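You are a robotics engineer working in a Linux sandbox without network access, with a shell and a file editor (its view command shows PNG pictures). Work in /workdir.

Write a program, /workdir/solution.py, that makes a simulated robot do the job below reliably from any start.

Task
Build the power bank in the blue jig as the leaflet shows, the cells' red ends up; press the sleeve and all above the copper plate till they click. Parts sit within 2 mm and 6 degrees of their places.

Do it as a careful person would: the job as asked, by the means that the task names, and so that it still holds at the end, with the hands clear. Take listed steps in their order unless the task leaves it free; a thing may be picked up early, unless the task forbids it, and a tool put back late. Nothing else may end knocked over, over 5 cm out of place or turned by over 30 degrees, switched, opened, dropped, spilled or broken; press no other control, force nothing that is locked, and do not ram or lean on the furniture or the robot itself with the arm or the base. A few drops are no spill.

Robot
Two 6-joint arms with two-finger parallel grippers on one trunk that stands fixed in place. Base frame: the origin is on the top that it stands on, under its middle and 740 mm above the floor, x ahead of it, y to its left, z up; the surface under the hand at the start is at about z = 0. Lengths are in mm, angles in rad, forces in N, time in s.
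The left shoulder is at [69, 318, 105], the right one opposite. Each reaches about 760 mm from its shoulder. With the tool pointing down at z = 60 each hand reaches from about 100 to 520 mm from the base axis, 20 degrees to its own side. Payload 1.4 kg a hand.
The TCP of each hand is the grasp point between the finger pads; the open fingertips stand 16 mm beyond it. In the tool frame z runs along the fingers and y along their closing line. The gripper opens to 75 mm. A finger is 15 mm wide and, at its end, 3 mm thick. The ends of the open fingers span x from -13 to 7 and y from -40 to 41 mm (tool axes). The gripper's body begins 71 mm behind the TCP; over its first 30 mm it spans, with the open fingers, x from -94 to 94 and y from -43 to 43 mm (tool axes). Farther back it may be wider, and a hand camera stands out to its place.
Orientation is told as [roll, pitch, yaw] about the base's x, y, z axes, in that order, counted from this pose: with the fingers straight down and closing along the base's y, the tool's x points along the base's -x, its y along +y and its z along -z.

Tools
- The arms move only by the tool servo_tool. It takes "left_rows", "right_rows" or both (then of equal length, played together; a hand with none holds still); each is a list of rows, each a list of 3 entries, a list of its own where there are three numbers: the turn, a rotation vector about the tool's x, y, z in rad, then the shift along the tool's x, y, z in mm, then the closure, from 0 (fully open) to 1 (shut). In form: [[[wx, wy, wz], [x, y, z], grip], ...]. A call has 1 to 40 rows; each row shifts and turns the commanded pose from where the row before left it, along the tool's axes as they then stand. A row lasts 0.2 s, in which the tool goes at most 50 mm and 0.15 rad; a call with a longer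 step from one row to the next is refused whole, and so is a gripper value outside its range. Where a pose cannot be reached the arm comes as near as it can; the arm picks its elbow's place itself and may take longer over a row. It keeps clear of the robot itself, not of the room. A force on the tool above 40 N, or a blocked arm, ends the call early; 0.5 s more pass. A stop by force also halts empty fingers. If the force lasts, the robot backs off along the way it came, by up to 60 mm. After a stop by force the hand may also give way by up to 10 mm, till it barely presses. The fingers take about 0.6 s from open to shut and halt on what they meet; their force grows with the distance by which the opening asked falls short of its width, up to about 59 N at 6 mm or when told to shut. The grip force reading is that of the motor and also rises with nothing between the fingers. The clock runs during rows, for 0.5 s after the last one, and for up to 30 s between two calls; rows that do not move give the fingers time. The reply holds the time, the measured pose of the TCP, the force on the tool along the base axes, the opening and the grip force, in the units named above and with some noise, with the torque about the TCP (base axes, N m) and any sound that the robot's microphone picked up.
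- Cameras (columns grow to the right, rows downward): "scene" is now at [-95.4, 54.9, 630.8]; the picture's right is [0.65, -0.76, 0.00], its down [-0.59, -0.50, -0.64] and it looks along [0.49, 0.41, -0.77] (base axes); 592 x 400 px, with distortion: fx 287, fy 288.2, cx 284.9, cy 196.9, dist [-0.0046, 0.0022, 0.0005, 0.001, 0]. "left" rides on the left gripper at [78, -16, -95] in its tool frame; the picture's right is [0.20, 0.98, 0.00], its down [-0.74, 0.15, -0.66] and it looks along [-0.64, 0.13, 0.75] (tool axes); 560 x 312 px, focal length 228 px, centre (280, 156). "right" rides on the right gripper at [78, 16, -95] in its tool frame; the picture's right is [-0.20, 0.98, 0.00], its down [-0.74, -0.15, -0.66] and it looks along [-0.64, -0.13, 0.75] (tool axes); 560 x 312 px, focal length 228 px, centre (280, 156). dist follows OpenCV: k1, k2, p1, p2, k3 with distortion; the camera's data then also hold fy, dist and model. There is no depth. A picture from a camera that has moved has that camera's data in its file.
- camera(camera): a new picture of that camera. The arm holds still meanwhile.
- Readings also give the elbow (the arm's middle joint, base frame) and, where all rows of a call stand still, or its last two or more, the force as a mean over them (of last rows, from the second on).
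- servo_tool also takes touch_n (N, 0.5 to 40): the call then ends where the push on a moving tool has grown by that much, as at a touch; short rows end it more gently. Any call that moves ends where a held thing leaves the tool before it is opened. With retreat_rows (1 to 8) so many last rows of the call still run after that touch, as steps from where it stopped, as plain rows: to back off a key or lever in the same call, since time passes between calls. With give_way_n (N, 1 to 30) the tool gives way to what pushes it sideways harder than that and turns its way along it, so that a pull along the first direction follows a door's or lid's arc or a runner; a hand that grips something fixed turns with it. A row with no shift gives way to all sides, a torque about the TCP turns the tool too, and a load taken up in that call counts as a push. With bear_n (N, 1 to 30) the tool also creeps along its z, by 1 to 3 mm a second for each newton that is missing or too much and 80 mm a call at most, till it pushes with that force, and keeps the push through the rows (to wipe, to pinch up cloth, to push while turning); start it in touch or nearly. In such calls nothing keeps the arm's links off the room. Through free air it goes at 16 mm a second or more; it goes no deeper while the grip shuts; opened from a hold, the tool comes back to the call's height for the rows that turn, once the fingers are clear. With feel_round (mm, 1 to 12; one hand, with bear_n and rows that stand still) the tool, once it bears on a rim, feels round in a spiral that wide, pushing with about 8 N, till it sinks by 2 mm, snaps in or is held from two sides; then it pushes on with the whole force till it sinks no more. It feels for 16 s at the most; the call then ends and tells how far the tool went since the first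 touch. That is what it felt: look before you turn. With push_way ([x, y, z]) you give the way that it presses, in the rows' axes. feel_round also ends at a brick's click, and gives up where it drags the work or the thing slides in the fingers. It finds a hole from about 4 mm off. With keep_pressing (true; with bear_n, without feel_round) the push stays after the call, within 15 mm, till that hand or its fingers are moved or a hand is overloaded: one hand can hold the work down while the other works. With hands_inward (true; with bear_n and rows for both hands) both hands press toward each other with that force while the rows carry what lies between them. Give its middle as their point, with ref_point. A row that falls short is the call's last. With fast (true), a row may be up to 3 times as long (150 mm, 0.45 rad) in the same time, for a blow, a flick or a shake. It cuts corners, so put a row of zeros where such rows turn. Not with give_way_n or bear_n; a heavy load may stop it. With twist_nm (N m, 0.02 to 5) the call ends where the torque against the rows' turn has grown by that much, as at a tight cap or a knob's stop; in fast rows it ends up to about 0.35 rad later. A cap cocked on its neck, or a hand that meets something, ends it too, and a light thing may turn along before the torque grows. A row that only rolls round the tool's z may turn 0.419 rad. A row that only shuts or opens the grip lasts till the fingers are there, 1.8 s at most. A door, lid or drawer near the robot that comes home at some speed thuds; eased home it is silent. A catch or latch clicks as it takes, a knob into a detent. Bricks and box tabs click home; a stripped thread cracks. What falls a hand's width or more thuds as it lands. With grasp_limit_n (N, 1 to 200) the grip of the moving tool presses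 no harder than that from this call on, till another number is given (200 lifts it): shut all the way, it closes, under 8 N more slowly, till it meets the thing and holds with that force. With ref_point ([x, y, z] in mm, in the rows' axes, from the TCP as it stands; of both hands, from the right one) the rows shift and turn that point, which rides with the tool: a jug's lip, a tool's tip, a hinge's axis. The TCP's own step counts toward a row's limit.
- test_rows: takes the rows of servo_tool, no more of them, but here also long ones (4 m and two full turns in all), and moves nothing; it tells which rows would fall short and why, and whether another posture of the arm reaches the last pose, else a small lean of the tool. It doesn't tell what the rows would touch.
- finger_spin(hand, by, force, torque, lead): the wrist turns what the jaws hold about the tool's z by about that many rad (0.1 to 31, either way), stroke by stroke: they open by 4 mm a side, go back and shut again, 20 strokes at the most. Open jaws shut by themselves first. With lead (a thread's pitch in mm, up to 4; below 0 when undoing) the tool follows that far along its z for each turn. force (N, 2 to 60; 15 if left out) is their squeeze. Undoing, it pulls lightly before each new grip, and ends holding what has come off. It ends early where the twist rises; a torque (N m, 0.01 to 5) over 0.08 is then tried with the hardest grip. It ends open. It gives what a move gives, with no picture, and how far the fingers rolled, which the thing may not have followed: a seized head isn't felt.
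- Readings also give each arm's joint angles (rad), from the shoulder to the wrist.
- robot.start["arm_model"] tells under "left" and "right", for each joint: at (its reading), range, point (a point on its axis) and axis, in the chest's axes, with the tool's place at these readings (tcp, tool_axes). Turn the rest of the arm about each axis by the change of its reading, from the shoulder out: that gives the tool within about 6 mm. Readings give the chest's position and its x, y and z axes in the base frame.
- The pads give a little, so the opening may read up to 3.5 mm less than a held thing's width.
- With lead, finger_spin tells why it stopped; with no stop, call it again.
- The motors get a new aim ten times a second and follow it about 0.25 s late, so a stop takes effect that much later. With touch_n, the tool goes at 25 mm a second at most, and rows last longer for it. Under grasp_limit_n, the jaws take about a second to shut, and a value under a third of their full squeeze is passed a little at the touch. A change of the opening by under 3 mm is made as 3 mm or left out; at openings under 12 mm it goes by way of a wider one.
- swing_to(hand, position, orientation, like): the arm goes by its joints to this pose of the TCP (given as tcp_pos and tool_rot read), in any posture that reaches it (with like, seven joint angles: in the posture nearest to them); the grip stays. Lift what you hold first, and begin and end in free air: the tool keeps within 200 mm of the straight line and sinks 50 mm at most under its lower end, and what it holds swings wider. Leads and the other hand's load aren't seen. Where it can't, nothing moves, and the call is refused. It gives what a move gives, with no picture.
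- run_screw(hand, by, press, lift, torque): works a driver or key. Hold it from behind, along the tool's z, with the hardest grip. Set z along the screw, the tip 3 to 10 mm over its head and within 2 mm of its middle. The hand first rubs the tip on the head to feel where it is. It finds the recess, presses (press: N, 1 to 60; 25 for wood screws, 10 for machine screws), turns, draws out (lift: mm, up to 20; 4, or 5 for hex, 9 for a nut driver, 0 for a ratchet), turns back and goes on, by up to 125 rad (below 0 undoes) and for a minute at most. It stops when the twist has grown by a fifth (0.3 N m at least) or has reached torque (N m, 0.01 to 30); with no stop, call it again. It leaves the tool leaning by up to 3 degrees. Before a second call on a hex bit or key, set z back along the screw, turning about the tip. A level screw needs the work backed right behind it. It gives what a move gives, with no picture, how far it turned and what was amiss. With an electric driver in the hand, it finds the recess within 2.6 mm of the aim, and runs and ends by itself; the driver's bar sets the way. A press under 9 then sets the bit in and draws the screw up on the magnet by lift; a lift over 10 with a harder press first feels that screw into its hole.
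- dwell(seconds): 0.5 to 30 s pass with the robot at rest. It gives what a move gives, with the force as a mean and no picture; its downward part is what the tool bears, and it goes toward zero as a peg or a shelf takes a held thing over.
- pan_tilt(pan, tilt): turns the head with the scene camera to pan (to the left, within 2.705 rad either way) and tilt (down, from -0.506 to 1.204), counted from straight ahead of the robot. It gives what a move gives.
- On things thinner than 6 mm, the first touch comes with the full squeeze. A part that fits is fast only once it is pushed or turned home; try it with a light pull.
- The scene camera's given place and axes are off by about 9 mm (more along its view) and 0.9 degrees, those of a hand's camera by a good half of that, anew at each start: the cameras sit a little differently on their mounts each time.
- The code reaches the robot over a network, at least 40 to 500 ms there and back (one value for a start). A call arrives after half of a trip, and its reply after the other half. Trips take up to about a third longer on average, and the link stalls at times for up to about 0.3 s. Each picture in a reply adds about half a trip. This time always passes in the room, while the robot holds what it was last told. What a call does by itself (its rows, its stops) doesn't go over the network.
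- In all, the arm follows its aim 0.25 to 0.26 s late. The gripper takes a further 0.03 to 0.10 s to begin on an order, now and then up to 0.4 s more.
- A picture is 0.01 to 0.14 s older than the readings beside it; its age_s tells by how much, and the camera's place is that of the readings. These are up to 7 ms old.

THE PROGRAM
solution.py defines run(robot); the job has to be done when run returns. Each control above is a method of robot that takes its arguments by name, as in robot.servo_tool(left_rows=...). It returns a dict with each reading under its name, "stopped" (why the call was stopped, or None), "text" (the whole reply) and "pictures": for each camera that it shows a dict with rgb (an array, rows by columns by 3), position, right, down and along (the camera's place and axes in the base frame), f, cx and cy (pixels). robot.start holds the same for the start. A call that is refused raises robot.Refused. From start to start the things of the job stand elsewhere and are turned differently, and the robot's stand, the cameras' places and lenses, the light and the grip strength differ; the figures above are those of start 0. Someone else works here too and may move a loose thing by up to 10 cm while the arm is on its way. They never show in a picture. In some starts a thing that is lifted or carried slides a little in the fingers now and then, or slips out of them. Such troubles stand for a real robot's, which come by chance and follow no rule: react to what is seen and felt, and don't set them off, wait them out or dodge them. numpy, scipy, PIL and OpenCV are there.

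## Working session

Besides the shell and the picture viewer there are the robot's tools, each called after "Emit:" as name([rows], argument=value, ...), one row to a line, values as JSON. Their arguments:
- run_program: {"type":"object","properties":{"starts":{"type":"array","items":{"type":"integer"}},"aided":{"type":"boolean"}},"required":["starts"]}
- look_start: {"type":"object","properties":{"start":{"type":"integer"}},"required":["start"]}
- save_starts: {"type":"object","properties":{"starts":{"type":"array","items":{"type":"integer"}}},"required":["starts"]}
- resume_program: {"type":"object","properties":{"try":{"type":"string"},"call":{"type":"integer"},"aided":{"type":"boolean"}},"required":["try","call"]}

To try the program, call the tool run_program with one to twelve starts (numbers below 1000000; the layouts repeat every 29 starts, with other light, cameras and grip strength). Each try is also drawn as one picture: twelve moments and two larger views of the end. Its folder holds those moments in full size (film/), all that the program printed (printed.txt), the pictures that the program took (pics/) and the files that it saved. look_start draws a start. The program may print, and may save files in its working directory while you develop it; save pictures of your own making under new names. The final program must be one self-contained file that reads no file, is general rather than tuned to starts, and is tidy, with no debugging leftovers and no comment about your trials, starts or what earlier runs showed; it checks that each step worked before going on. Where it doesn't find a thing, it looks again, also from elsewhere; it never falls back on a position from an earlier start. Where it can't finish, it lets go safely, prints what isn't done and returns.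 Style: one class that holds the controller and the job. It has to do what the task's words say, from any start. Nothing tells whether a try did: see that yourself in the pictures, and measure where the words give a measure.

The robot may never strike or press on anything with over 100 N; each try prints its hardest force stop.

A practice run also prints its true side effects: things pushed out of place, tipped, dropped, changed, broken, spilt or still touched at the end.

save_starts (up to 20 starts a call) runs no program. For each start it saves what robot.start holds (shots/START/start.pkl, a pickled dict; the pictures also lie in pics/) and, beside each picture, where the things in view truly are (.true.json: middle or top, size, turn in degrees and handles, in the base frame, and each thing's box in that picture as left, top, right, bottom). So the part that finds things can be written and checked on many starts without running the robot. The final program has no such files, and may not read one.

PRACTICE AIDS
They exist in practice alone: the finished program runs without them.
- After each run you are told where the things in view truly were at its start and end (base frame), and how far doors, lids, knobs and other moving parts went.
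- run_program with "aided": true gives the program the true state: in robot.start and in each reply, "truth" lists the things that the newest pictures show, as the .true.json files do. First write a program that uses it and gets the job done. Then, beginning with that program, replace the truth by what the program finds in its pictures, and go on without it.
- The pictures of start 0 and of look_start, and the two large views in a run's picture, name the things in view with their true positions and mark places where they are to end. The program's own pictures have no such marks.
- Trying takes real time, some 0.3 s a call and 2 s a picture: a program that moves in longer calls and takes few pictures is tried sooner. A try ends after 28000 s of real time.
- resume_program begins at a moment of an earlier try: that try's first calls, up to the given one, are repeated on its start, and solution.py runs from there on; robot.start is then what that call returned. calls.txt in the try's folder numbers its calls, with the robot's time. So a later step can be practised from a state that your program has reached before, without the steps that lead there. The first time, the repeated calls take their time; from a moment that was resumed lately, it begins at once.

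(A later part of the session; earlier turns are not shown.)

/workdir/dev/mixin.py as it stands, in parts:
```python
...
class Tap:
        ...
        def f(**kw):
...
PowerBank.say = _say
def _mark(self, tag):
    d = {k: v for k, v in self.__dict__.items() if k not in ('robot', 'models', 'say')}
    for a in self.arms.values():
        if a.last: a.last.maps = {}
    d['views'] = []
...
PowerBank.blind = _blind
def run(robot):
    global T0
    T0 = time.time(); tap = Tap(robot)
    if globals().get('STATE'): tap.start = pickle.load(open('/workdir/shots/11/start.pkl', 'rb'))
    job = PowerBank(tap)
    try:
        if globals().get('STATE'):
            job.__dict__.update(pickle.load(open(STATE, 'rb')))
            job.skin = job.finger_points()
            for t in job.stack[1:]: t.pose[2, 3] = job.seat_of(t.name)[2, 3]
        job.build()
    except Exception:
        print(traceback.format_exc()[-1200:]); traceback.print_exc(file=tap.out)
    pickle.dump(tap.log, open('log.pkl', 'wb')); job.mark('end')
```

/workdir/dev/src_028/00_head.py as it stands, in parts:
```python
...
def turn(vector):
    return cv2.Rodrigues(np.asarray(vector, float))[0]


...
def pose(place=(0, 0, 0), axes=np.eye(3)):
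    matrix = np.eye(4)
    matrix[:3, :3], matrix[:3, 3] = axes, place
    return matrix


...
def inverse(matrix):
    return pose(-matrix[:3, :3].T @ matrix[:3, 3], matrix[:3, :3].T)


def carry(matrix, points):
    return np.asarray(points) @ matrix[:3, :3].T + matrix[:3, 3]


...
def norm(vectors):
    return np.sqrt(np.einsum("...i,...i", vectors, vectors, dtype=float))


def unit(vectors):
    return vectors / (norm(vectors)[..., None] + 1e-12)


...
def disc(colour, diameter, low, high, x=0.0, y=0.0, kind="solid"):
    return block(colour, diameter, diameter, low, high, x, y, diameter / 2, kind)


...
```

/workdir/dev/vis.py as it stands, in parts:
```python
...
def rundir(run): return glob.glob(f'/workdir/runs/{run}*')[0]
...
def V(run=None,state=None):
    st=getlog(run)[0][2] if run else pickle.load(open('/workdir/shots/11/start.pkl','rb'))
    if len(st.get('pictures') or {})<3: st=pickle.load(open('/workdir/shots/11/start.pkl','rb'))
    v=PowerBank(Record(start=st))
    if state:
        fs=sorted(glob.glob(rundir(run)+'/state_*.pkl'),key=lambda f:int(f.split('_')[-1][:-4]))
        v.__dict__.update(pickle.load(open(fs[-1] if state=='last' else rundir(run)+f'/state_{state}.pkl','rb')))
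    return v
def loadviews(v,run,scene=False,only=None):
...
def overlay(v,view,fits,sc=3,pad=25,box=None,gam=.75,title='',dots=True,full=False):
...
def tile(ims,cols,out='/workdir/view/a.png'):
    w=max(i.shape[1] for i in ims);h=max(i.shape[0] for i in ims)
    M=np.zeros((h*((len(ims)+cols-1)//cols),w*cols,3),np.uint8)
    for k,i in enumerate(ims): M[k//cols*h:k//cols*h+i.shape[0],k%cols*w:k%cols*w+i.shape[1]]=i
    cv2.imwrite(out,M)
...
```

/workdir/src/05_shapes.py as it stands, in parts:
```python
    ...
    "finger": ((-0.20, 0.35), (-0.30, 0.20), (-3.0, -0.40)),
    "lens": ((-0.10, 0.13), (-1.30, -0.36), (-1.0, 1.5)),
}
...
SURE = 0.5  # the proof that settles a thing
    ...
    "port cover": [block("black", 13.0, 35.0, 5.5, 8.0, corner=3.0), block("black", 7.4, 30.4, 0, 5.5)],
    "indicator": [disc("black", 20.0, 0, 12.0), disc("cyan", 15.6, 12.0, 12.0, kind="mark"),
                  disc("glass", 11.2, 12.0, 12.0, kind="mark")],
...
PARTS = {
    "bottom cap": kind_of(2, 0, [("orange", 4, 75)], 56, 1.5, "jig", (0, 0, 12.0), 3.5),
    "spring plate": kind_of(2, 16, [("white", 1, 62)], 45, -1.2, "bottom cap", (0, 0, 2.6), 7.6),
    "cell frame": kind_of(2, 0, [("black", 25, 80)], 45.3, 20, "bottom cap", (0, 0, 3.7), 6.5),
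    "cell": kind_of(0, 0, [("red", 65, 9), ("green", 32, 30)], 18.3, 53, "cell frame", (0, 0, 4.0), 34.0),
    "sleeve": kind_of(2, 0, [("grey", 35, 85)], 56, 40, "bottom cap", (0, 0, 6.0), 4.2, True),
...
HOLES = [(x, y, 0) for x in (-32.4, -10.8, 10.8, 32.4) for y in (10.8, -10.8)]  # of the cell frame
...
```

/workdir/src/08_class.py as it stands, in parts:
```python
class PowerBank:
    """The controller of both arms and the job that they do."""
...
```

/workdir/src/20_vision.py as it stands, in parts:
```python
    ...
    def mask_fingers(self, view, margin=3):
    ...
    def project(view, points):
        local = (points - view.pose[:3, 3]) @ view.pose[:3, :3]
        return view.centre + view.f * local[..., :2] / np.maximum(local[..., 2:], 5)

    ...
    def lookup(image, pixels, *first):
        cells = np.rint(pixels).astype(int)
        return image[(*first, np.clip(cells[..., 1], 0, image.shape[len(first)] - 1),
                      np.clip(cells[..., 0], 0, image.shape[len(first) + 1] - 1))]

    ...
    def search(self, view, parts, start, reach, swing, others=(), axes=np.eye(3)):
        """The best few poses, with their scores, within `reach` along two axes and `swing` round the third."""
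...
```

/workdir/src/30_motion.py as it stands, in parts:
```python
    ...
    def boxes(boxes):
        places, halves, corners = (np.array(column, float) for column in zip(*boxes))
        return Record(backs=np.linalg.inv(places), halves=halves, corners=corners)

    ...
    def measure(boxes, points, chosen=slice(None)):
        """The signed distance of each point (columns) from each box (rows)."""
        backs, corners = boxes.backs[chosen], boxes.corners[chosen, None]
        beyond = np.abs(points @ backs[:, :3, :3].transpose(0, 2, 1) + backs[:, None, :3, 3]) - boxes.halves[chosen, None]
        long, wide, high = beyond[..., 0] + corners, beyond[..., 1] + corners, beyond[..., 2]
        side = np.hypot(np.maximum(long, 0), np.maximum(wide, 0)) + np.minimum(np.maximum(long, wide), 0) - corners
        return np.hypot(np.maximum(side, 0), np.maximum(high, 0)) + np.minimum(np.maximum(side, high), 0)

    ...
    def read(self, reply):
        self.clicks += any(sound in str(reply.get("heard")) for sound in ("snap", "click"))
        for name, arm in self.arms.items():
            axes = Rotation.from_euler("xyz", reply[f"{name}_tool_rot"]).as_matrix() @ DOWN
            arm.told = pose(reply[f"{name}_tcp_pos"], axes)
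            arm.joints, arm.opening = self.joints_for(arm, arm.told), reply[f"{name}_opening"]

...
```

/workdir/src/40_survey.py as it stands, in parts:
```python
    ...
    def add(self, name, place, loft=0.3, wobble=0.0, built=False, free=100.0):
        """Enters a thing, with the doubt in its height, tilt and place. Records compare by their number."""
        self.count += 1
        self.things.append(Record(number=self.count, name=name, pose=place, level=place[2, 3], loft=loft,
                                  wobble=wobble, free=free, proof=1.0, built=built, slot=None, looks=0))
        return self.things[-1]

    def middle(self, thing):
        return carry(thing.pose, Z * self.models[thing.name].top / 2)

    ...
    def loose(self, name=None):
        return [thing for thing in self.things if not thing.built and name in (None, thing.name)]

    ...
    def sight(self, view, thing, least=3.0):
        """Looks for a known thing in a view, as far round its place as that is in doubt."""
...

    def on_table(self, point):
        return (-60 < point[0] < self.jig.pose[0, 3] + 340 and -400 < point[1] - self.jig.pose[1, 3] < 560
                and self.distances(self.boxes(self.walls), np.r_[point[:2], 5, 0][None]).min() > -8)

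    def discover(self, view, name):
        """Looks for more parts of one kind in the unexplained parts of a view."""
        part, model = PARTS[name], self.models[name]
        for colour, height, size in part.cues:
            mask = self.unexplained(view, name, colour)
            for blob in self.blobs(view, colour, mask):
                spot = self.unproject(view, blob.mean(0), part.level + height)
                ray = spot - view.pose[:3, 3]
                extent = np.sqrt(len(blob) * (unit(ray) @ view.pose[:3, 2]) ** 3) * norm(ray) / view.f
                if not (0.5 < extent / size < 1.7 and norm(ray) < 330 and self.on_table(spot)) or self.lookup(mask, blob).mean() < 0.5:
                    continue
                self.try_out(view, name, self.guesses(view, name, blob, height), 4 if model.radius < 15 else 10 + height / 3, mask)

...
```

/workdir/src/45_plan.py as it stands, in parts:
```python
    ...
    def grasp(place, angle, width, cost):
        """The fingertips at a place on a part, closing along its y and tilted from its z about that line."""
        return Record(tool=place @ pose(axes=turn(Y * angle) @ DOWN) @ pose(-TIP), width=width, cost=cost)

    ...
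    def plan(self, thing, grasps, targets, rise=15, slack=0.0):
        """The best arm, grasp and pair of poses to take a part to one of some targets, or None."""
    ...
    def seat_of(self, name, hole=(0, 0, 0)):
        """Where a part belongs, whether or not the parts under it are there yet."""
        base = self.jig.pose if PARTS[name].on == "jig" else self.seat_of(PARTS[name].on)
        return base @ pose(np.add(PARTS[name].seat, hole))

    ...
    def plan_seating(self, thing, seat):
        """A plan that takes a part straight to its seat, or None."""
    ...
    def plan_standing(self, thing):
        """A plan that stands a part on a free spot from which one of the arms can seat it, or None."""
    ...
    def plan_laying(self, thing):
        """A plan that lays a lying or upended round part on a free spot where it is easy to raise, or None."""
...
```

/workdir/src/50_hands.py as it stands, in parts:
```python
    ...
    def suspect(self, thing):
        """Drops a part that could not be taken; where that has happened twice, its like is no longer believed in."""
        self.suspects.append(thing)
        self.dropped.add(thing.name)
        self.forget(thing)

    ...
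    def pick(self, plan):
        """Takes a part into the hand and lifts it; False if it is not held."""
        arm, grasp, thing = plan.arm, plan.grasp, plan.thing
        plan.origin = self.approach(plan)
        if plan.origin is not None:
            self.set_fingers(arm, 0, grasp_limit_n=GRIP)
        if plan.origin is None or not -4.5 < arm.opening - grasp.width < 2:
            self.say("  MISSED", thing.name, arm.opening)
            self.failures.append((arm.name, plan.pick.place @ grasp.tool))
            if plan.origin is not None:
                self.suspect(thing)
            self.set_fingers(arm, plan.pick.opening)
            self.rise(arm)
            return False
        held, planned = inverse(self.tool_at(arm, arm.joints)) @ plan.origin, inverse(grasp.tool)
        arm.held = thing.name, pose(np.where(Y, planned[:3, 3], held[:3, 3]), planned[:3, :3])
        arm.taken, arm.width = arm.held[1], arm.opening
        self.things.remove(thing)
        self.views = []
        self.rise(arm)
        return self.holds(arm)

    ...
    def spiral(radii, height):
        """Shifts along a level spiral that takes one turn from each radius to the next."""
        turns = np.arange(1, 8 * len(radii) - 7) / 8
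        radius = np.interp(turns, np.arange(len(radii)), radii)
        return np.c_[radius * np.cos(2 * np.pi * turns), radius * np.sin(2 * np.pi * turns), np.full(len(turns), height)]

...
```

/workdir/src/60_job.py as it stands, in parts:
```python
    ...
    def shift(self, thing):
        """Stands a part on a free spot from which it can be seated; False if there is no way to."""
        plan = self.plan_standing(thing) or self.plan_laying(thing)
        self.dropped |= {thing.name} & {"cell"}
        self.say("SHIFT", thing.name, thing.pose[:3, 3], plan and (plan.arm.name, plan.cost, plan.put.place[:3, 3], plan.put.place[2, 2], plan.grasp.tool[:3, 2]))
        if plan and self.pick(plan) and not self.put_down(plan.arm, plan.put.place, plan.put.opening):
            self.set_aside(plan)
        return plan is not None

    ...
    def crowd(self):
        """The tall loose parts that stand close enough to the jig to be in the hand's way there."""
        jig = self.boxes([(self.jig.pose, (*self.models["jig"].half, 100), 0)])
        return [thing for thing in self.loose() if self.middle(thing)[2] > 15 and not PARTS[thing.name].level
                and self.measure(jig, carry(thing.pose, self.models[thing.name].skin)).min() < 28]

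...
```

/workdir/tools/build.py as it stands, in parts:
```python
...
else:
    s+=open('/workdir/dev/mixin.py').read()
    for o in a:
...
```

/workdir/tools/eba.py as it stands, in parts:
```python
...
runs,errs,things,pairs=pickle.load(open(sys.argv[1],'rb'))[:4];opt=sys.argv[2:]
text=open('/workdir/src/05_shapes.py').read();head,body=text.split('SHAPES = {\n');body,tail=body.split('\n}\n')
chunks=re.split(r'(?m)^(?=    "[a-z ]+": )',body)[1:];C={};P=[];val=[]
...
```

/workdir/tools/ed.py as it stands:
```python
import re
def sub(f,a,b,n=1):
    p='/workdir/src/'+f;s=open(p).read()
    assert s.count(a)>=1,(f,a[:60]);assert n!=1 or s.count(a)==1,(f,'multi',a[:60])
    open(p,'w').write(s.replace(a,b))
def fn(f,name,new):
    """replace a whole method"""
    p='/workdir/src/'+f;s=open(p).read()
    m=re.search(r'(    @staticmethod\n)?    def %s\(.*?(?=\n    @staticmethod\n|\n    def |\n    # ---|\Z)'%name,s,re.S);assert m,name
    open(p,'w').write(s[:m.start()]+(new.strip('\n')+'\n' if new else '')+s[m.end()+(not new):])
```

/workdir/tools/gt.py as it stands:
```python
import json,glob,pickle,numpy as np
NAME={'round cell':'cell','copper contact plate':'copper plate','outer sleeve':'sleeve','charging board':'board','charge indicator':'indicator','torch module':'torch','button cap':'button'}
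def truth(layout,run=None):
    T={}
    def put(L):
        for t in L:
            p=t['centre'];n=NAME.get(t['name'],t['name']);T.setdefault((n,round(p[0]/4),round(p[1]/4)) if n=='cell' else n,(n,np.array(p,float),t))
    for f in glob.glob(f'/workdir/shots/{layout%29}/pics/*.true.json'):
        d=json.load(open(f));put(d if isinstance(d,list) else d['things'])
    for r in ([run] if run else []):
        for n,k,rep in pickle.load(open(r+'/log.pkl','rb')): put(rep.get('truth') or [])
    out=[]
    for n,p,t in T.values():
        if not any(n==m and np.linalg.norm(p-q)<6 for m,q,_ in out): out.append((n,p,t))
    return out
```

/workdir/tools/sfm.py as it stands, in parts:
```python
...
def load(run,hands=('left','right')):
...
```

```bash
cd /workdir && python - <<'EOF'
exec(open('tools/ed.py').read())
sub('60_job.py','''        self.dropped |= {thing.name} & {"cell"}
''','''        self.dropped.add(thing.name)
''')
sub('50_hands.py','''        self.suspects.append(thing)
        self.dropped.add(thing.name)
''','''        self.suspects.append(thing)
''')
sub('50_hands.py','''            if plan.origin is not None:
                self.suspect(thing)
''','''            if plan.origin is not None:
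                self.dropped.add(thing.name)
                self.suspect(thing)
''')
s=open('dev/mixin.py').read()
s=s.replace("def _mark(self, tag):\n","def _mark(self, tag):\n    if tag == 'surveyed' and not globals().get('STATE'): self.blind()\n")
s=s.replace("def run(robot):","_mount = PowerBank.mount\nPowerBank.mount = lambda self, *a: len(self.stack) <= globals().get('UPTO', 99) and _mount(self, *a)\ndef run(robot):")
open('dev/mixin.py','w').write(s)
EOF
python tools/build.py; grep -n "SHIFT\|stands\|RIVAL\|spot\|GONE\|PIC\|  end" runs/028_start64/log.txt | sed -n '/SHIFT/,$p' | head -40 | cut -c1-170; cat tools/raw.py
```

```text
2445 lines
622:SHIFT indicator [349.6  197.8    4.41] ('left', np.float64(13.50221493554286), array([120.  , 117.21,   0.  ]), np.float64(1.0), array([ 0.,  0., -1.]))
623:   #118 PIC 53 left
624:   #120 PIC 54 left
642:  stands [(0.05, 1.0), (0.04, 0.8), (0.03, 0.9), (0.05, 1.0), (0.05, 1.0), (0.19, 0.8), (0.04, 0.8), (0.04, 1.0), (0.04, 1.0)]
643:  spot indicator 0.3 1.0 [-0.55 -1.09 -0.91  1.09 -0.21  0.52]
644:   #122 PIC 55 left
645:  spot indicator 0.09 1.0 [ 1.06  1.25 -0.12 -0.92 -1.37 -0.29]
646:  GONE indicator
649:   #127 PIC 56 left
667:  spot bottom cap 0.52 0.92 [-0.05 -0.03 -0.19 -0.05 -0.85  0.04]
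670:SHIFT indicator [353.68 191.75   3.63] ('left', np.float64(18.539382049216304), array([120.  , 117.21,   0.  ]), np.float64(1.0), array([-0.28,  0.  , -0.96]))
671:   #131 PIC 57 left
672:   #133 PIC 58 left
692:  stands [(0.19, 1.0), (0.1, 0.8), (0.27, 0.8), (0.12, 0.8), (0.27, 0.8), (0.22, 1.0), (0.19, 1.0), (0.11, 0.8), (0.15, 0.8)]
693:  end 0.99 0.54
694:  RIVAL
696:SHIFT indicator [346.98 193.91   3.25] ('left', np.float64(18.822246620973168), array([120.  , 117.21,   0.  ]), np.float64(1.0), array([-0.14,  0.  , -0.99]))
697:   #137 PIC 59 left
698:   #139 PIC 60 left
713:  stands [(0.07, 1.0), (0.19, 0.6), (0.18, 0.9), (0.2, 0.6), (0.01, 0.4), (0.01, 0.1), (0.08, 0.9)]
714:  spot indicator 0.0 0.5 [  1.49   2.66 -32.91   7.98  -2.74  -1.03]
715:  GONE indicator
718:   #143 PIC 61 left
745:  spot bottom cap 0.54 0.83 [ 0.08  0.01  0.03  0.07  0.55 -0.06]
746:   #145 PIC 62 left
747:  spot bottom cap 0.53 0.87 [-0.07 -0.12  0.    0.17 -0.82  1.17]
750:   #151 PIC 63 left
753:   #153 PIC 64 left
761:   #158 PIC 65 left
765:   #163 PIC 66 left
770:   #166 PIC 67 left
779:  spot spring plate 0.84 1.0 [-0.21 -0.06  0.13  0.22 -0.34  1.33]
780:   #168 PIC 68 left
781:  spot spring plate 0.62 1.0 [-0.31 -0.05 -0.   -0.54 -1.1   1.76]
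787:   #177 PIC 69 left
790:   #179 PIC 70 left
801:   #187 PIC 71 left
809:   #192 PIC 72 left
816:   #196 PIC 73 left
824:   #201 PIC 74 left
"""raw.py RUN:call ... [cols=] : raw pictures"""
exec(open('/workdir/dev/vis.py').read())
o=dict(a.split('=') for a in sys.argv[1:] if '=' in a);ims=[];C={}
for a in sys.argv[1:]:
    if '=' in a: continue
    run,ns=a.split(':');L=C.setdefault(run,None) or getlog(run);C[run]=L
    import re
    c0=int(re.search(r'CALL0=(\d+)',open(rundir(run)+'/log.txt').read()[:200]).group(1))
    for n in ns.split(','):
        n=int(n)-c0
        while L[n][0]!='camera': n+=1
        h,p=list(L[n][2]['pictures'].items())[0];im=p['rgb'][...,::-1]
        im=(255*np.clip(im/235,0,1)**.75).astype(np.uint8)
        if h!='scene': im=im[::-1,::-1]
        s=float(o.get('sc',1));im=cv2.resize(im,None,fx=s,fy=s,interpolation=cv2.INTER_CUBIC).copy()
        cv2.putText(im,'%s/%d'%(run[-2:],n+c0),(250,14),0,.5,(0,255,255));ims.append(im)
tile(ims,int(o.get('cols',2)))
```

```bash
cd /workdir && cat > /tmp/ind.py <<'EOF'
exec(open('/workdir/dev/vis.py').read())
run='028_start64';v=V(run,max(int(f.split('_')[-1][:-4]) for f in glob.glob(rundir(run)+'/state_*.pkl') if int(f.split('_')[-1][:-4])<118));v.casts={}
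W={w.k:w for w in loadviews(v,run,only=set(range(1,62)))}
th=[t for t in v.things if t.name=='indicator'][0];ims=[]
print(th.pose[:3,3],[t for t in W[53].truth or [] if 'indic' in t['name']][:1])
for k in range(53,61):
    w=W[k];v.mask_fingers(w);f=v.sight(w,th,6)
    print(k,'score %.2f fill %.2f count %d'%(f.score,f.fill,f.count),'facing %.2f'%unit(w.pose[:3,3]-v.middle(th))[2],[v.lookup(w.tones,v.project(w,carry(f.pose,v.spiral((r,)*3,12)))).mean(0)[:3] for r in(3,6.8,9)])
    ims+=[overlay(v,w,[f],box=(290,240),pad=18,title=str(k),dots=True)]
tile(ims,4)
EOF
python /tmp/ind.py
```

```text
[563.93 334.53  35.41] [{'name': 'charge indicator', 'centre': [347.0, 198.0, 9.0], 'size': [20.0, 20.0, 12.0], 'yaw': 19.0, 'tilt': 0, 'foot_top_z': [3.0, 15.0]}]
53 score 0.00 fill 0.80 count 0 facing 0.60 [array([ 0.01, -0.11, -0.3 ], dtype=float32), array([ 0.01, -0.11, -0.3 ], dtype=float32), array([ 0.01, -0.11, -0.3 ], dtype=float32)]
54 score 0.24 fill 1.00 count 35 facing 0.45 [array([ 0.03, -0.04, -0.91], dtype=float32), array([ 0.03, -0.07, -0.71], dtype=float32), array([ 0.04, -0.08, -0.51], dtype=float32)]
55 score 0.19 fill 1.00 count 65 facing 0.33 [array([ 0.05, -0.05, -0.84], dtype=float32), array([ 0.06, -0.08, -0.57], dtype=float32), array([ 0.08, -0.1 , -0.48], dtype=float32)]
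56 score 0.00 fill 0.80 count 0 facing 0.49 [array([ 0.02, -0.12, -0.29], dtype=float32), array([ 0.05, -0.15, -0.3 ], dtype=float32), array([ 0.06, -0.17, -0.32], dtype=float32)]
57 score 0.00 fill 0.80 count 0 facing 0.60 [array([-0.04,  0.06, -1.  ], dtype=float32), array([-0.04,  0.06, -1.  ], dtype=float32), array([-0.04,  0.06, -1.  ], dtype=float32)]
58 score 0.10 fill 0.91 count 28 facing 0.40 [array([ 0.04, -0.08, -0.12], dtype=float32), array([ 0.11, -0.11, -0.3 ], dtype=float32), array([ 0.16, -0.13, -0.3 ], dtype=float32)]
59 score 0.03 fill 0.80 count 10 facing 0.37 [array([ 0.05, -0.1 ,  0.37], dtype=float32), array([ 0.05, -0.09,  0.38], dtype=float32), array([ 0.05, -0.1 ,  0.32], dtype=float32)]
60 score 0.00 fill 0.80 count 0 facing 0.59 [array([ 0.05, -0.1 ,  0.56], dtype=float32), array([ 0.05, -0.1 ,  0.56], dtype=float32), array([ 0.05, -0.1 ,  0.56], dtype=float32)]
```

View /workdir/view/a.png

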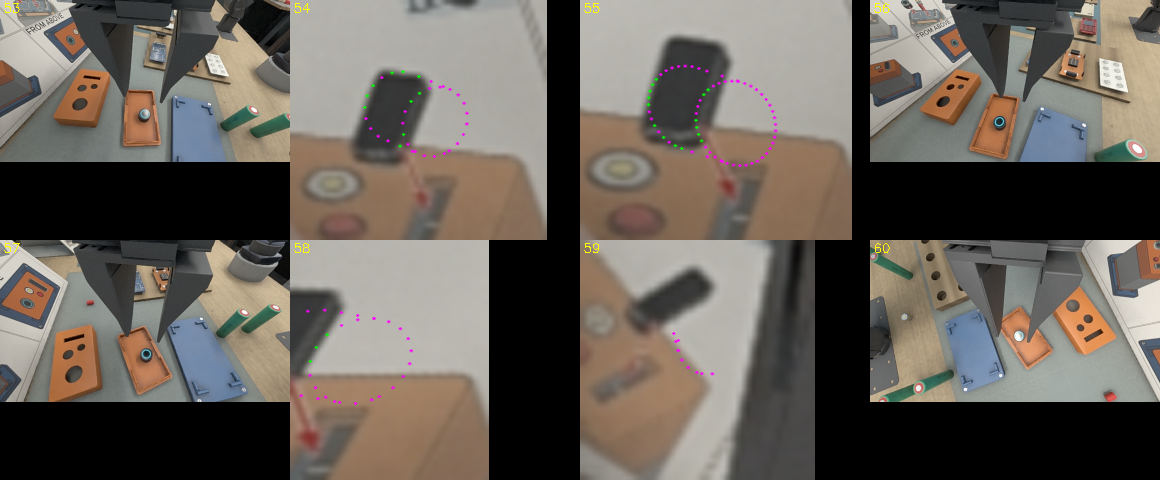

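```bash
cd /workdir && sed -i "s/th=\[t for t in v.things if t.name=='indicator'\]\[0\]/print([(t.name,t.pose[:3,3],t.proof) for t in v.things if t.name=='indicator']);th=min([t for t in v.things if t.name=='indicator'],key=lambda t:t.pose[0,3])/" /tmp/ind.py && python /tmp/ind.py | sed 's/, dtype=float32//g;s/array//g'
```

```text
[('indicator', ([563.93, 334.53,  35.41]), np.float64(0.1875769993489543)), ('indicator', ([349.6 , 197.8 ,   4.41]), np.float64(0.5953943829289687))]
[349.6  197.8    4.41] [{'name': 'charge indicator', 'centre': [347.0, 198.0, 9.0], 'size': [20.0, 20.0, 12.0], 'yaw': 19.0, 'tilt': 0, 'foot_top_z': [3.0, 15.0]}]
53 score 0.33 fill 0.11 count 113 facing 0.89 [([ 0.03, -0.09,  0.25]), ([-0.22, -0.01,  0.31]), ([ 0.13, -0.12, -0.37])]
54 score 0.42 fill 1.00 count 100 facing 0.93 [([-0.6 ,  0.09, -1.4 ]), ([-0.53,  0.01, -0.14]), ([ 0.05, -0.18, -0.57])]
55 score 0.53 fill 0.29 count 118 facing 0.88 [([-0.26,  0.08, -1.69]), ([-0.7 ,  0.05, -0.  ]), ([ 0.12, -0.09, -0.83])]
56 score 0.41 fill 1.00 count 100 facing 0.92 [([-0.46,  0.08, -1.3 ]), ([-0.48,  0.02, -0.23]), ([ 0.03, -0.16, -0.61])]
57 score 0.56 fill 0.25 count 112 facing 0.93 [([-0.19,  0.04, -1.34]), ([-0.5 ,  0.04,  0.12]), ([ 0.15, -0.12, -0.62])]
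58 score 0.50 fill 0.27 count 116 facing 0.85 [([-0.13,  0.05, -0.87]), ([-0.59,  0.05,  0.18]), ([ 0.13, -0.11, -0.54])]
59 score 0.47 fill 0.64 count 114 facing 0.84 [([-0.27,  0.06, -0.99]), ([-0.57,  0.05,  0.02]), ([-0.04, -0.07, -0.69])]
60 score 0.16 fill 0.00 count 100 facing 1.00 [([ 0.03, -0.08,  0.72]), ([-0.12, -0.03,  0.66]), ([ 0.11, -0.12,  0.13])]
```

View /workdir/view/a.png

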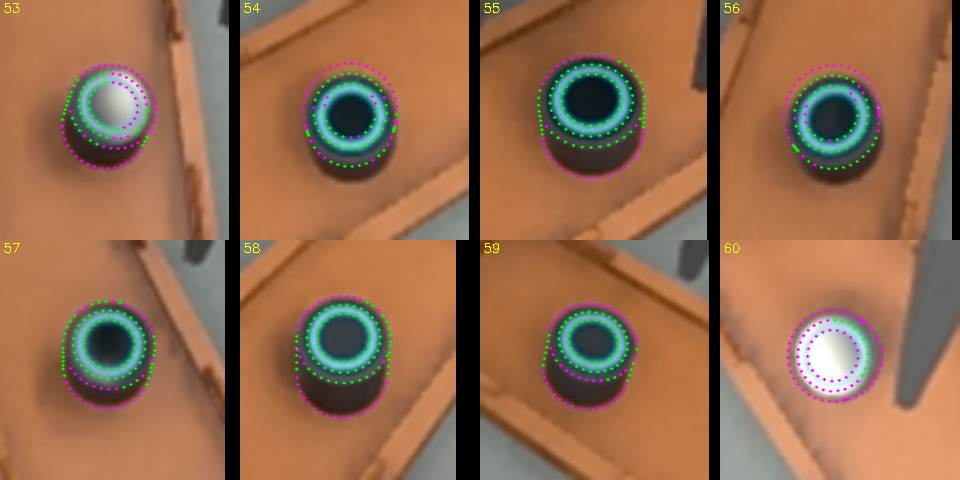

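```bash
cd /workdir && cat >> /tmp/ind.py <<'EOF'
print('---')
for k in (53,55,57,58,59):
    w=W[k];f=v.sight(w,th,6);e=carry(inverse(f.pose),w.pose[:3,3]);a=np.arctan2(e[1],e[0])
    for nm,pts in (('wall',[turn(Z*(a+d))@(10,0,z) for d in(-.8,0,.8) for z in(3,8)]),('out',[turn(Z*(a+d))@(13,0,0) for d in(-1.5,0,1.5)])):
        print(k,nm,v.lookup(w.tones,v.project(w,carry(f.pose,pts)))[:,:3].round(2).tolist().__repr__().replace(' ','') if 0 else ' '.join('(%.2f %.2f %.1f)'%tuple(t) for t in v.lookup(w.tones,v.project(w,carry(f.pose,pts)))[:,:3]))
EOF
python /tmp/ind.py | sed -n '/---/,$p'
```

```text
---
53 wall (0.55 -0.39 -1.1) (0.39 -0.20 -1.1) (0.49 -0.31 -1.4) (0.34 -0.17 -1.4) (0.51 -0.36 -1.0) (0.43 -0.23 -1.1)
53 out (0.51 -0.42 -0.4) (0.55 -0.49 -0.4) (0.48 -0.36 -0.1)
55 wall (0.58 -0.50 -1.0) (0.40 -0.21 -1.1) (0.56 -0.39 -1.3) (0.25 -0.10 -1.1) (0.53 -0.40 -0.7) (0.35 -0.19 -1.0)
55 out (0.60 -0.61 -0.5) (0.57 -0.54 -0.3) (0.58 -0.56 -0.2)
57 wall (0.49 -0.35 -0.9) (0.42 -0.26 -1.0) (0.52 -0.37 -0.9) (0.36 -0.20 -1.2) (0.51 -0.39 -0.6) (0.43 -0.26 -1.0)
57 out (0.53 -0.51 -0.5) (0.52 -0.43 -0.2) (0.48 -0.37 -0.2)
58 wall (0.53 -0.42 -1.1) (0.34 -0.15 -1.1) (0.52 -0.27 -1.3) (0.27 -0.14 -1.2) (0.54 -0.40 -0.8) (0.29 -0.11 -1.1)
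58 out (0.58 -0.53 -0.6) (0.56 -0.54 -0.2) (0.56 -0.52 -0.2)
59 wall (0.50 -0.28 -1.1) (0.22 -0.10 -1.1) (0.51 -0.33 -1.3) (0.22 -0.08 -1.1) (0.59 -0.46 -1.0) (0.41 -0.23 -1.1)
59 out (0.60 -0.62 -0.4) (0.59 -0.63 -0.4) (0.61 -0.69 -0.2)
```

```bash
cd /workdir && python - <<'EOF'
exec(open('tools/ed.py').read())
sub('05_shapes.py','''    "lens": (''','''    "gloss": ((-0.30, 0.58), (-0.45, 0.30), (-3.0, -0.62)),
    "lens": (''')
sub('05_shapes.py','"indicator": [disc("black", 20.0','"indicator": [disc("gloss", 20.0')
EOF
python /tmp/ind.py | sed -n '3,10p' | cut -c1-50; python tools/discsum.py d0
(python tools/disc.py d1a torch,indicator 024_start{33,35,40,42,46,47,48,55,61} & python tools/disc.py d1b torch,indicator 028_start{31,47,62,64,69,75,77,84,90}; wait) 2>&1 | tail -5; python tools/discsum.py d1
```

```text
53 score 0.42 fill 0.70 count 113 facing 0.89 [arr
54 score 0.69 fill 1.00 count 113 facing 0.93 [arr
55 score 0.71 fill 1.00 count 119 facing 0.88 [arr
56 score 0.69 fill 1.00 count 113 facing 0.92 [arr
57 score 0.67 fill 1.00 count 112 facing 0.93 [arr
58 score 0.72 fill 1.00 count 116 facing 0.85 [arr
59 score 0.74 fill 1.00 count 114 facing 0.84 [arr
60 score 0.16 fill 0.00 count 100 facing 1.00 [arr
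button fair 0.33 false>fair+.05: 4 >+.15 2 >+.25 1
   lying 0 n 3 none 0 ok 3 q [0.83 0.84 0.86] wrong stance 0
   lying 200 n 22 none 0 ok 22 q [0.72 0.83 0.88] wrong stance 0
   lying 260 n 35 none 2 ok 33 q [0.75 0.84 0.89] wrong stance 4
indicator fair 0.26 false>fair+.05: 98 >+.15 60 >+.25 35
   stand 0 n 1 none 0 ok 1 q [0.58 0.58 0.58] wrong stance 0
   stand 200 n 22 none 0 ok 21 q [0.37 0.49 0.6 ] wrong stance 0
   stand 260 n 62 none 0 ok 60 q [0.38 0.48 0.55] wrong stance 0
port cover fair 0.25 false>fair+.05: 27 >+.15 12 >+.25 7
   stand 0 n 3 none 0 ok 3 q [0.83 0.84 0.87] wrong stance 0
   stand 200 n 18 none 1 ok 17 q [0.69 0.87 0.92] wrong stance 0
   stand 260 n 17 none 0 ok 17 q [0.62 0.77 0.91] wrong stance 0
torch fair 0.30 false>fair+.05: 166 >+.15 54 >+.25 11
   stand 200 n 13 none 1 ok 12 q [0.6  0.71 0.8 ] wrong stance 0
   stand 260 n 33 none 8 ok 25 q [0.49 0.62 0.68] wrong stance 1
   lying 0 n 1 none 0 ok 1 q [0.4 0.4 0.4] wrong stance 0
   lying 200 n 15 none 0 ok 13 q [0.35 0.42 0.48] wrong stance 0
   lying 260 n 10 none 0 ok 8 q [0.34 0.43 0.53] wrong stance 0
indicator fair 0.26 false>fair+.05: 82 >+.15 35 >+.25 16
   stand 0 n 1 none 0 ok 1 q [0.58 0.58 0.58] wrong stance 0
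   stand 200 n 22 none 0 ok 21 q [0.51 0.58 0.65] wrong stance 0
   stand 260 n 62 none 0 ok 62 q [0.46 0.53 0.61] wrong stance 0
torch fair 0.30 false>fair+.05: 58 >+.15 24 >+.25 7
   stand 200 n 13 none 0 ok 13 q [0.59 0.7  0.81] wrong stance 0
   stand 260 n 33 none 0 ok 33 q [0.48 0.62 0.67] wrong stance 1
   lying 0 n 1 none 0 ok 1 q [0.49 0.49 0.49] wrong stance 0
   lying 200 n 15 none 0 ok 13 q [0.4  0.56 0.67] wrong stance 0
   lying 260 n 10 none 0 ok 10 q [0.45 0.59 0.75] wrong stance 0
```

```bash
cd /workdir && python - <<'EOF'
exec(open('/workdir/dev/vis.py').read())
R=sum([pickle.load(open(f,'rb')) for f in glob.glob('dev/d1?.pkl')],[]);ims=[]
for name in('indicator','torch'):
    for r in sorted([r for r in R if r['name']==name and not r['true']],key=lambda r:-r['q'])[:30]:
        im=cv2.resize(r['im'],None,fx=3,fy=3,interpolation=cv2.INTER_CUBIC).copy();cv2.putText(im,'%s:%s/%d z%.1f'%(r['run'][1:3],r['run'][-2:],r['k'],r['z']),(1,10),0,.38,(0,255,255));cv2.putText(im,'q%.2f %d,%d'%(r['q'],*r['pose'][:2,3]),(1,116),0,.38,(0,255,255));ims.append(im)
tile(ims,10)
EOF
```

```text
(no output)
```

View /workdir/view/a.png

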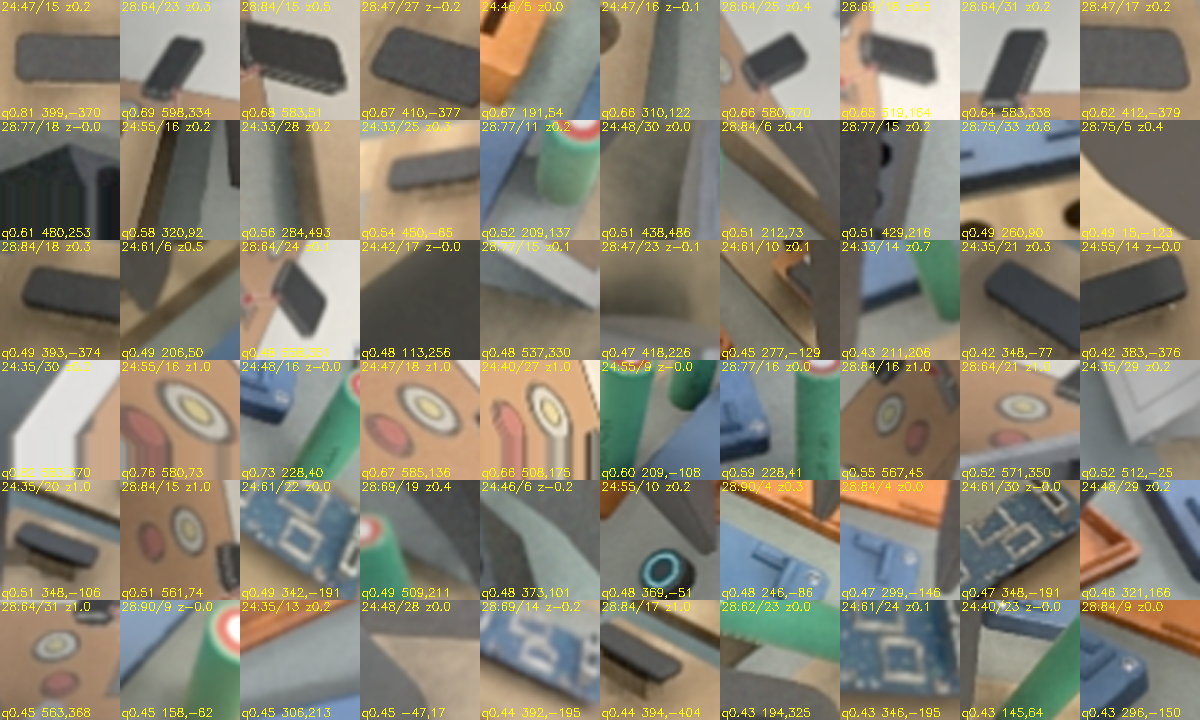

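```bash
cd /workdir && python - <<'EOF'
exec(open('tools/ed.py').read())
fn('40_survey.py','on_table','''
    def on_table(self, point, eye=None):
        """Whether a point is on the job's part of the table and, seen from an eye, not behind a leaflet."""
        line = np.linspace(np.r_[point[:2], 5], eye, 12) if eye is not None else np.r_[point[:2], 5][None]
        return (-60 < point[0] < self.jig.pose[0, 3] + 340 and -400 < point[1] - self.jig.pose[1, 3] < 560
                and self.measure(self.boxes(self.walls), line).min() > -8)
''')
sub('40_survey.py','and self.on_table(spot))','and self.on_table(spot, view.pose[:3, 3]))')
EOF
cat tools/plan2.py; cat tools/plans.py
```

```text
"""plan2.py RUN name : plan for a part from the surveyed state of a run"""
exec(open('/workdir/dev/vis.py').read())
import re
def desc(pl):
    if not pl: return None
    t=pl.grasp.tool;til=np.degrees(np.arctan2(t[0,2]+t[1,2],-t[2,2]))
    return f'{pl.arm.name[0]}{til:+.0f}:{pl.cost:.0f} to {pl.put.place[:3,3].round()} {pl.put.place[2,2]:.1f}'
for a in sys.argv[1:]:
    run,name=a.split(':');n=re.search(r'MARK (\d+) surveyed',open(rundir(run)+'/log.txt').read()).group(1)
    v=V(run,n);v.button_tried=False;v.dropped=set()
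    for k in PARTS:
        if k==name: break
        for hole in (HOLES if k=='cell' else [(0,0,0)]):
            if v.loose(k): v.things.remove(v.loose(k)[0])
            v.stack.append(v.add(k,v.seat_of(k,hole),built=True))
    for th in v.loose(name):
        if name=='cell' and not v.lying(th): continue
        t0=time.time();p=v.plan_seating(th,v.seat_of(name,HOLES[0] if name=='cell' else (0,0,0)));s=None if p else v.plan_standing(th);t1=time.time();l=None if p or s else v.plan_laying(th)
        print(run,name,v.middle(th).round(),th.pose[:3,2].round(1),'seat',desc(p),'stand',desc(s),'lay',desc(l),'%.0fs %.0fs'%(t1-t0,time.time()-t1),flush=True)
"""plans.py layouts... : planner on true layouts"""
exec(open('/workdir/dev/vis.py').read());exec(open('/workdir/tools/gt.py').read())
def world(L):
    v=V();T=truth(L);v.button_tried=False
    for a in v.arms.values(): a.errors[:]=0
    for n,p,t in T:
        til=np.radians(t['tilt']);yaw=np.radians(t['yaw'])
        if til>.3: pl=v.tipped(n,p*(1,1,0),yaw+np.pi/2,til)
        else: pl=flat(p[0],p[1],PARTS[n].level if PARTS[n].level or v.models[n].radius>15 else p[2]-v.models[n].top/2,yaw)
        v.add(n,pl)
    c=v.loose('copper plate')[0].pose;c=flat(*c[:2,3],0,yaw_of(c))
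    v.jig=v.add('jig',c@flat(-139,-95),built=True);v.stack=[v.jig]
    v.add('tray',c@flat(35,0),built=True);v.add('rack',v.jig.pose@flat(-185,15),built=True)
    if not v.loose('top cap'): v.add('top cap',v.jig.pose@flat(0,195))
    if not v.loose('port cover'): v.add('port cover',c@flat(95,78,16))
    for a in v.arms.values(): v.add('foot',pose(a.base),built=True)
    x,y=v.jig.pose[:2,3]
    v.walls=[(pose((0,y+570+500,0)),(2000,500,2000),0),(v.jig.pose@flat(80,275,0,np.pi/2)@pose(axes=turn(Y*LEAFLET_LEAN))@pose((60,0,140)),(60,200,200),0)]
    return v
def desc(pl):
    t=pl.grasp.tool;til=np.degrees(np.arctan2(t[0,2]+t[1,2],-t[2,2]))
    return f'{pl.arm.name[0]}{til:+.0f}:{pl.cost:.0f}'+('W' if pl.grasp.width==5 else '')
if __name__=='__main__':
  for L in map(int,sys.argv[1:]):
    v=world(L);out=[];t0=time.process_time()
    for name in PARTS:
        for hole in (HOLES if name=='cell' else [(0,0,0)]):
            seat=v.seat_of(name,hole);pl=None;c=v.loose(name)
            for th in sorted(c,key=lambda t:norm(t.pose[:3,3]-seat[:3,3])):
                pl=v.plan_seating(th,seat)
                if pl: break
            out.append(name.split()[0][:5]+' '+(desc(pl) if pl else 'none' if not c else 'LYING' if v.lying(th) else 'FAIL'+str(th.pose[:2,3].round())))
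            if c: v.things.remove(th)
            v.stack.append(v.add(name,seat,built=True))
            if pl: v.busy=pl.arm
    print(L,v.jig.pose[:2,3].round(),'%.0fs'%(time.process_time()-t0),' | '.join(out),flush=True)
```

```bash
cd /workdir && (python tools/plans.py $(seq 0 2 28) > /tmp/pa.txt 2>&1 & python tools/plans.py $(seq 1 2 27) > /tmp/pb.txt 2>&1; wait); cat /tmp/pa.txt /tmp/pb.txt | sort -n | python -c "
import sys,re
for l in sys.stdin:
    m=re.match(r'(\d+ \[.*?\] \d+s) (.*)',l)
    if not m: print(l[:200]);continue
    print(m.group(1),[s for s in m.group(2).split(' | ') if 'FAIL' in s or (re.search(r':(\d+)',s) and int(re.search(r':(\d+)',s).group(1))>17)])"
```

```text
0 [259. 409.] 6s []
1 [223.  49.] 7s ['botto l-16:29W', 'sprin FAIL[240. -90.]']
2 [210. -47.] 11s ['botto FAIL[337.  18.]', 'sprin FAIL[ 242. -183.]', 'cell FAIL[357. 307.]']
3 [169. -51.] 12s ['botto FAIL[304. -60.]', 'sprin FAIL[ 191. -189.]', 'cell FAIL[ -9. 150.]']
4 [267. 164.] 8s ['torch FAIL[494. 145.]', 'indic FAIL[316. 275.]', 'port l+24:18']
5 [244. -35.] 7s ['botto l+0:20W', 'torch FAIL[ 525. -196.]']
6 [165. 150.] 8s ['torch FAIL[145. 321.]', 'indic FAIL[347. 198.]']
7 [ 173. -101.] 12s ['botto r-8:19W', 'indic l-24:27']
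8 [305. -16.] 7s ['botto r+8:20W']
9 [206. -99.] 14s ['botto FAIL[378. -57.]', 'cell FAIL[ 39. 154.]']
10 [ 176. -111.] 9s ['botto FAIL[ 381. -116.]', 'sprin FAIL[ 175. -251.]']
11 [218. -34.] 8s ['botto l+0:19W']
12 [236. -19.] 7s ['botto l+0:19W', 'cell r-32:27']
13 [213. -67.] 9s ['botto FAIL[379. -17.]', 'sprin FAIL[ 239. -205.]', 'cell FAIL[404. 127.]']
14 [223. 199.] 10s ['torch FAIL[187. 157.]']
15 [244.  22.] 14s ['botto r+8:22W']
16 [223.  -1.] 16s ['botto l+0:19W', 'sprin FAIL[ 240. -140.]', 'cell FAIL[352. 330.]', 'torch FAIL[423. -45.]', 'indic l-24:38']
17 [293.  -1.] 6s []
18 [330. -88.] 8s ['botto FAIL[336. -91.]']
19 [252.  98.] 7s ['botto l+0:19W']
20 [121. 118.] 7s ['botto r+16:29W', 'sprin FAIL[129. -22.]', 'torch FAIL[ 387. -120.]', 'indic FAIL[472. -73.]']
21 [213.  39.] 10s ['botto l+0:18W', 'cell l+32:19', 'torch FAIL[418.  20.]']
22 [228. 107.] 8s []
23 [226. -97.] 9s ['botto r+0:19W']
24 [294.  50.] 6s ['botto l+0:20W']
25 [ 150. -189.] 7s ['botto r+8:19W', 'sprin FAIL[ 181. -325.]', 'cell FAIL[373. 117.]', 'cell FAIL[142. 210.]', 'top FAIL[ 408. -121.]']
26 [ 213. -148.] 11s ['botto r-16:22W', 'cell l+32:20']
27 [216.  11.] 15s ['sprin FAIL[ 231. -129.]', 'cell FAIL[362. 188.]']
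28 [186.   9.] 13s ['botto FAIL[349.  34.]', 'torch FAIL[190. -35.]']
```

```bash
cd /workdir && cat > tools/plan3.py <<'EOF'
"""plan3.py RUN...: plans all parts from the surveyed state; prints the odd ones"""
exec(open('/workdir/dev/vis.py').read())
import re
def desc(pl):
    t=pl.grasp.tool;til=np.degrees(np.arctan2(t[0,2]+t[1,2],-t[2,2]))
    return f'{pl.arm.name[0]}{til:+.0f}:{pl.cost:.0f}'+('W' if pl.grasp.width==5 else '')
for run in sys.argv[1:]:
    m=re.search(r'MARK (\d+) surveyed',open(rundir(run)+'/log.txt').read())
    if not m: continue
    v=V(run,m.group(1));v.button_tried=False;v.dropped=set();out=[];t0=time.process_time();v.things=[t for t in v.things if t.proof>=SURE];v.stack=[v.jig]
    out.append('crowd%d'%len(v.crowd()))
    for name in PARTS:
        for hole in (HOLES if name=='cell' else [(0,0,0)]):
            seat=v.seat_of(name,hole);pl=None;c=sorted(v.loose(name),key=lambda t:norm(t.pose[:3,3]-seat[:3,3]));how=''
            for th in c:
                pl=v.plan_seating(th,seat)
                if pl: break
            if c and not pl:
                th=c[0];pl=v.plan_standing(th);how='S'
                if not pl: pl=v.plan_laying(th);how='L'
            if c and (not pl or how and name!='button' or pl.cost>17): out.append(name[:6]+' '+how+(desc(pl) if pl else 'FAIL')+str(th.pose[:2,3].round()))
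            if not c: out.append('no '+name)
            if c: v.things.remove(th)
            v.stack.append(v.add(name,seat,built=True))
            if pl: v.busy=pl.arm
    print(run[:3],int(run.split('start')[1])%29,v.jig.pose[:2,3].round(),'%.0fs'%(time.process_time()-t0),' | '.join(out),flush=True)
EOF
(python tools/plan3.py 024_start{33,35,40,42,46,47,48,55,61} > /tmp/pa.txt 2>&1 & python tools/plan3.py 028_start{31,47,62,64,69,75,77,84,90} > /tmp/pb.txt 2>&1; wait); cat /tmp/pa.txt /tmp/pb.txt
```

```text
024 4 [262. 209.] 10s crowd1 | bottom l+0:19W[368. 184.] | cell Lr-72:24[ 28. 166.] | no torch | port c l+24:17[441. -71.]
024 6 [261. 209.] 11s crowd1 | bottom l+0:18W[356. 194.] | torch l-16:18[146. 321.]
024 11 [211.  11.] 17s crowd0 | bottom l+0:18W[283.   7.] | torch Lr+90:16[231. -87.]
024 13 [261. -39.] 10s crowd1 | bottom r+0:19W[381. -16.]
024 17 [260.   6.] 13s crowd0 | bottom l+0:18W[373.  -0.]
024 18 [259. -87.] 17s crowd0 | cell Ll+90:13[466. 126.]
024 19 [261. 109.] 16s crowd2 | bottom l+0:18W[358. 129.] | cell Sl+58:9[ 62. 422.] | torch Sr-48:16[ 398. -174.]
024 26 [262. -92.] 12s crowd2 | bottom r+0:18W[ 347. -127.] | spring LFAIL[ 231. -290.] | torch r-24:24[ 126. -351.]
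024 3 [211. -40.] 11s crowd1 | bottom l+8:19W[306. -60.] | no board | button LFAIL[ 497. -191.]
028 2 [261.   7.] 10s crowd1 | bottom l+0:19W[339.  15.]
028 18 [262. -91.] 14s crowd0 | bottom r+0:18[339. -92.]
028 4 [261. 209.] 17s crowd1 | bottom l+0:20W[368. 182.] | cell LFAIL[-20. 123.] | no torch | port c l+24:17[439. -73.]
028 6 [261. 209.] 8s crowd1 | bottom l+0:18W[355. 194.] | torch l-16:18[146. 321.]
028 11 [211.   9.] 15s crowd0 | bottom r+8:19W[283.   5.] | no board | torch Sr-48:17[229. -77.]
028 17 [262.  10.] 12s crowd0 | bottom l+0:18W[375.   4.] | no cell
028 19 [261. 108.] 15s crowd2 | bottom l+0:18W[358. 127.] | no cell frame | cell Sl+58:10[ 65. 423.] | torch Ll+90:14[-62. 361.]
028 26 [261. -89.] 13s crowd2 | bottom r+0:19W[ 347. -124.] | spring LFAIL[ 231. -288.] | cell r-16:17[125. 201.] | torch r-16:20[ 129. -348.]
028 3 [212. -41.] 13s crowd1 | bottom r-8:18[306. -61.] | button LFAIL[ 511. -323.]
```

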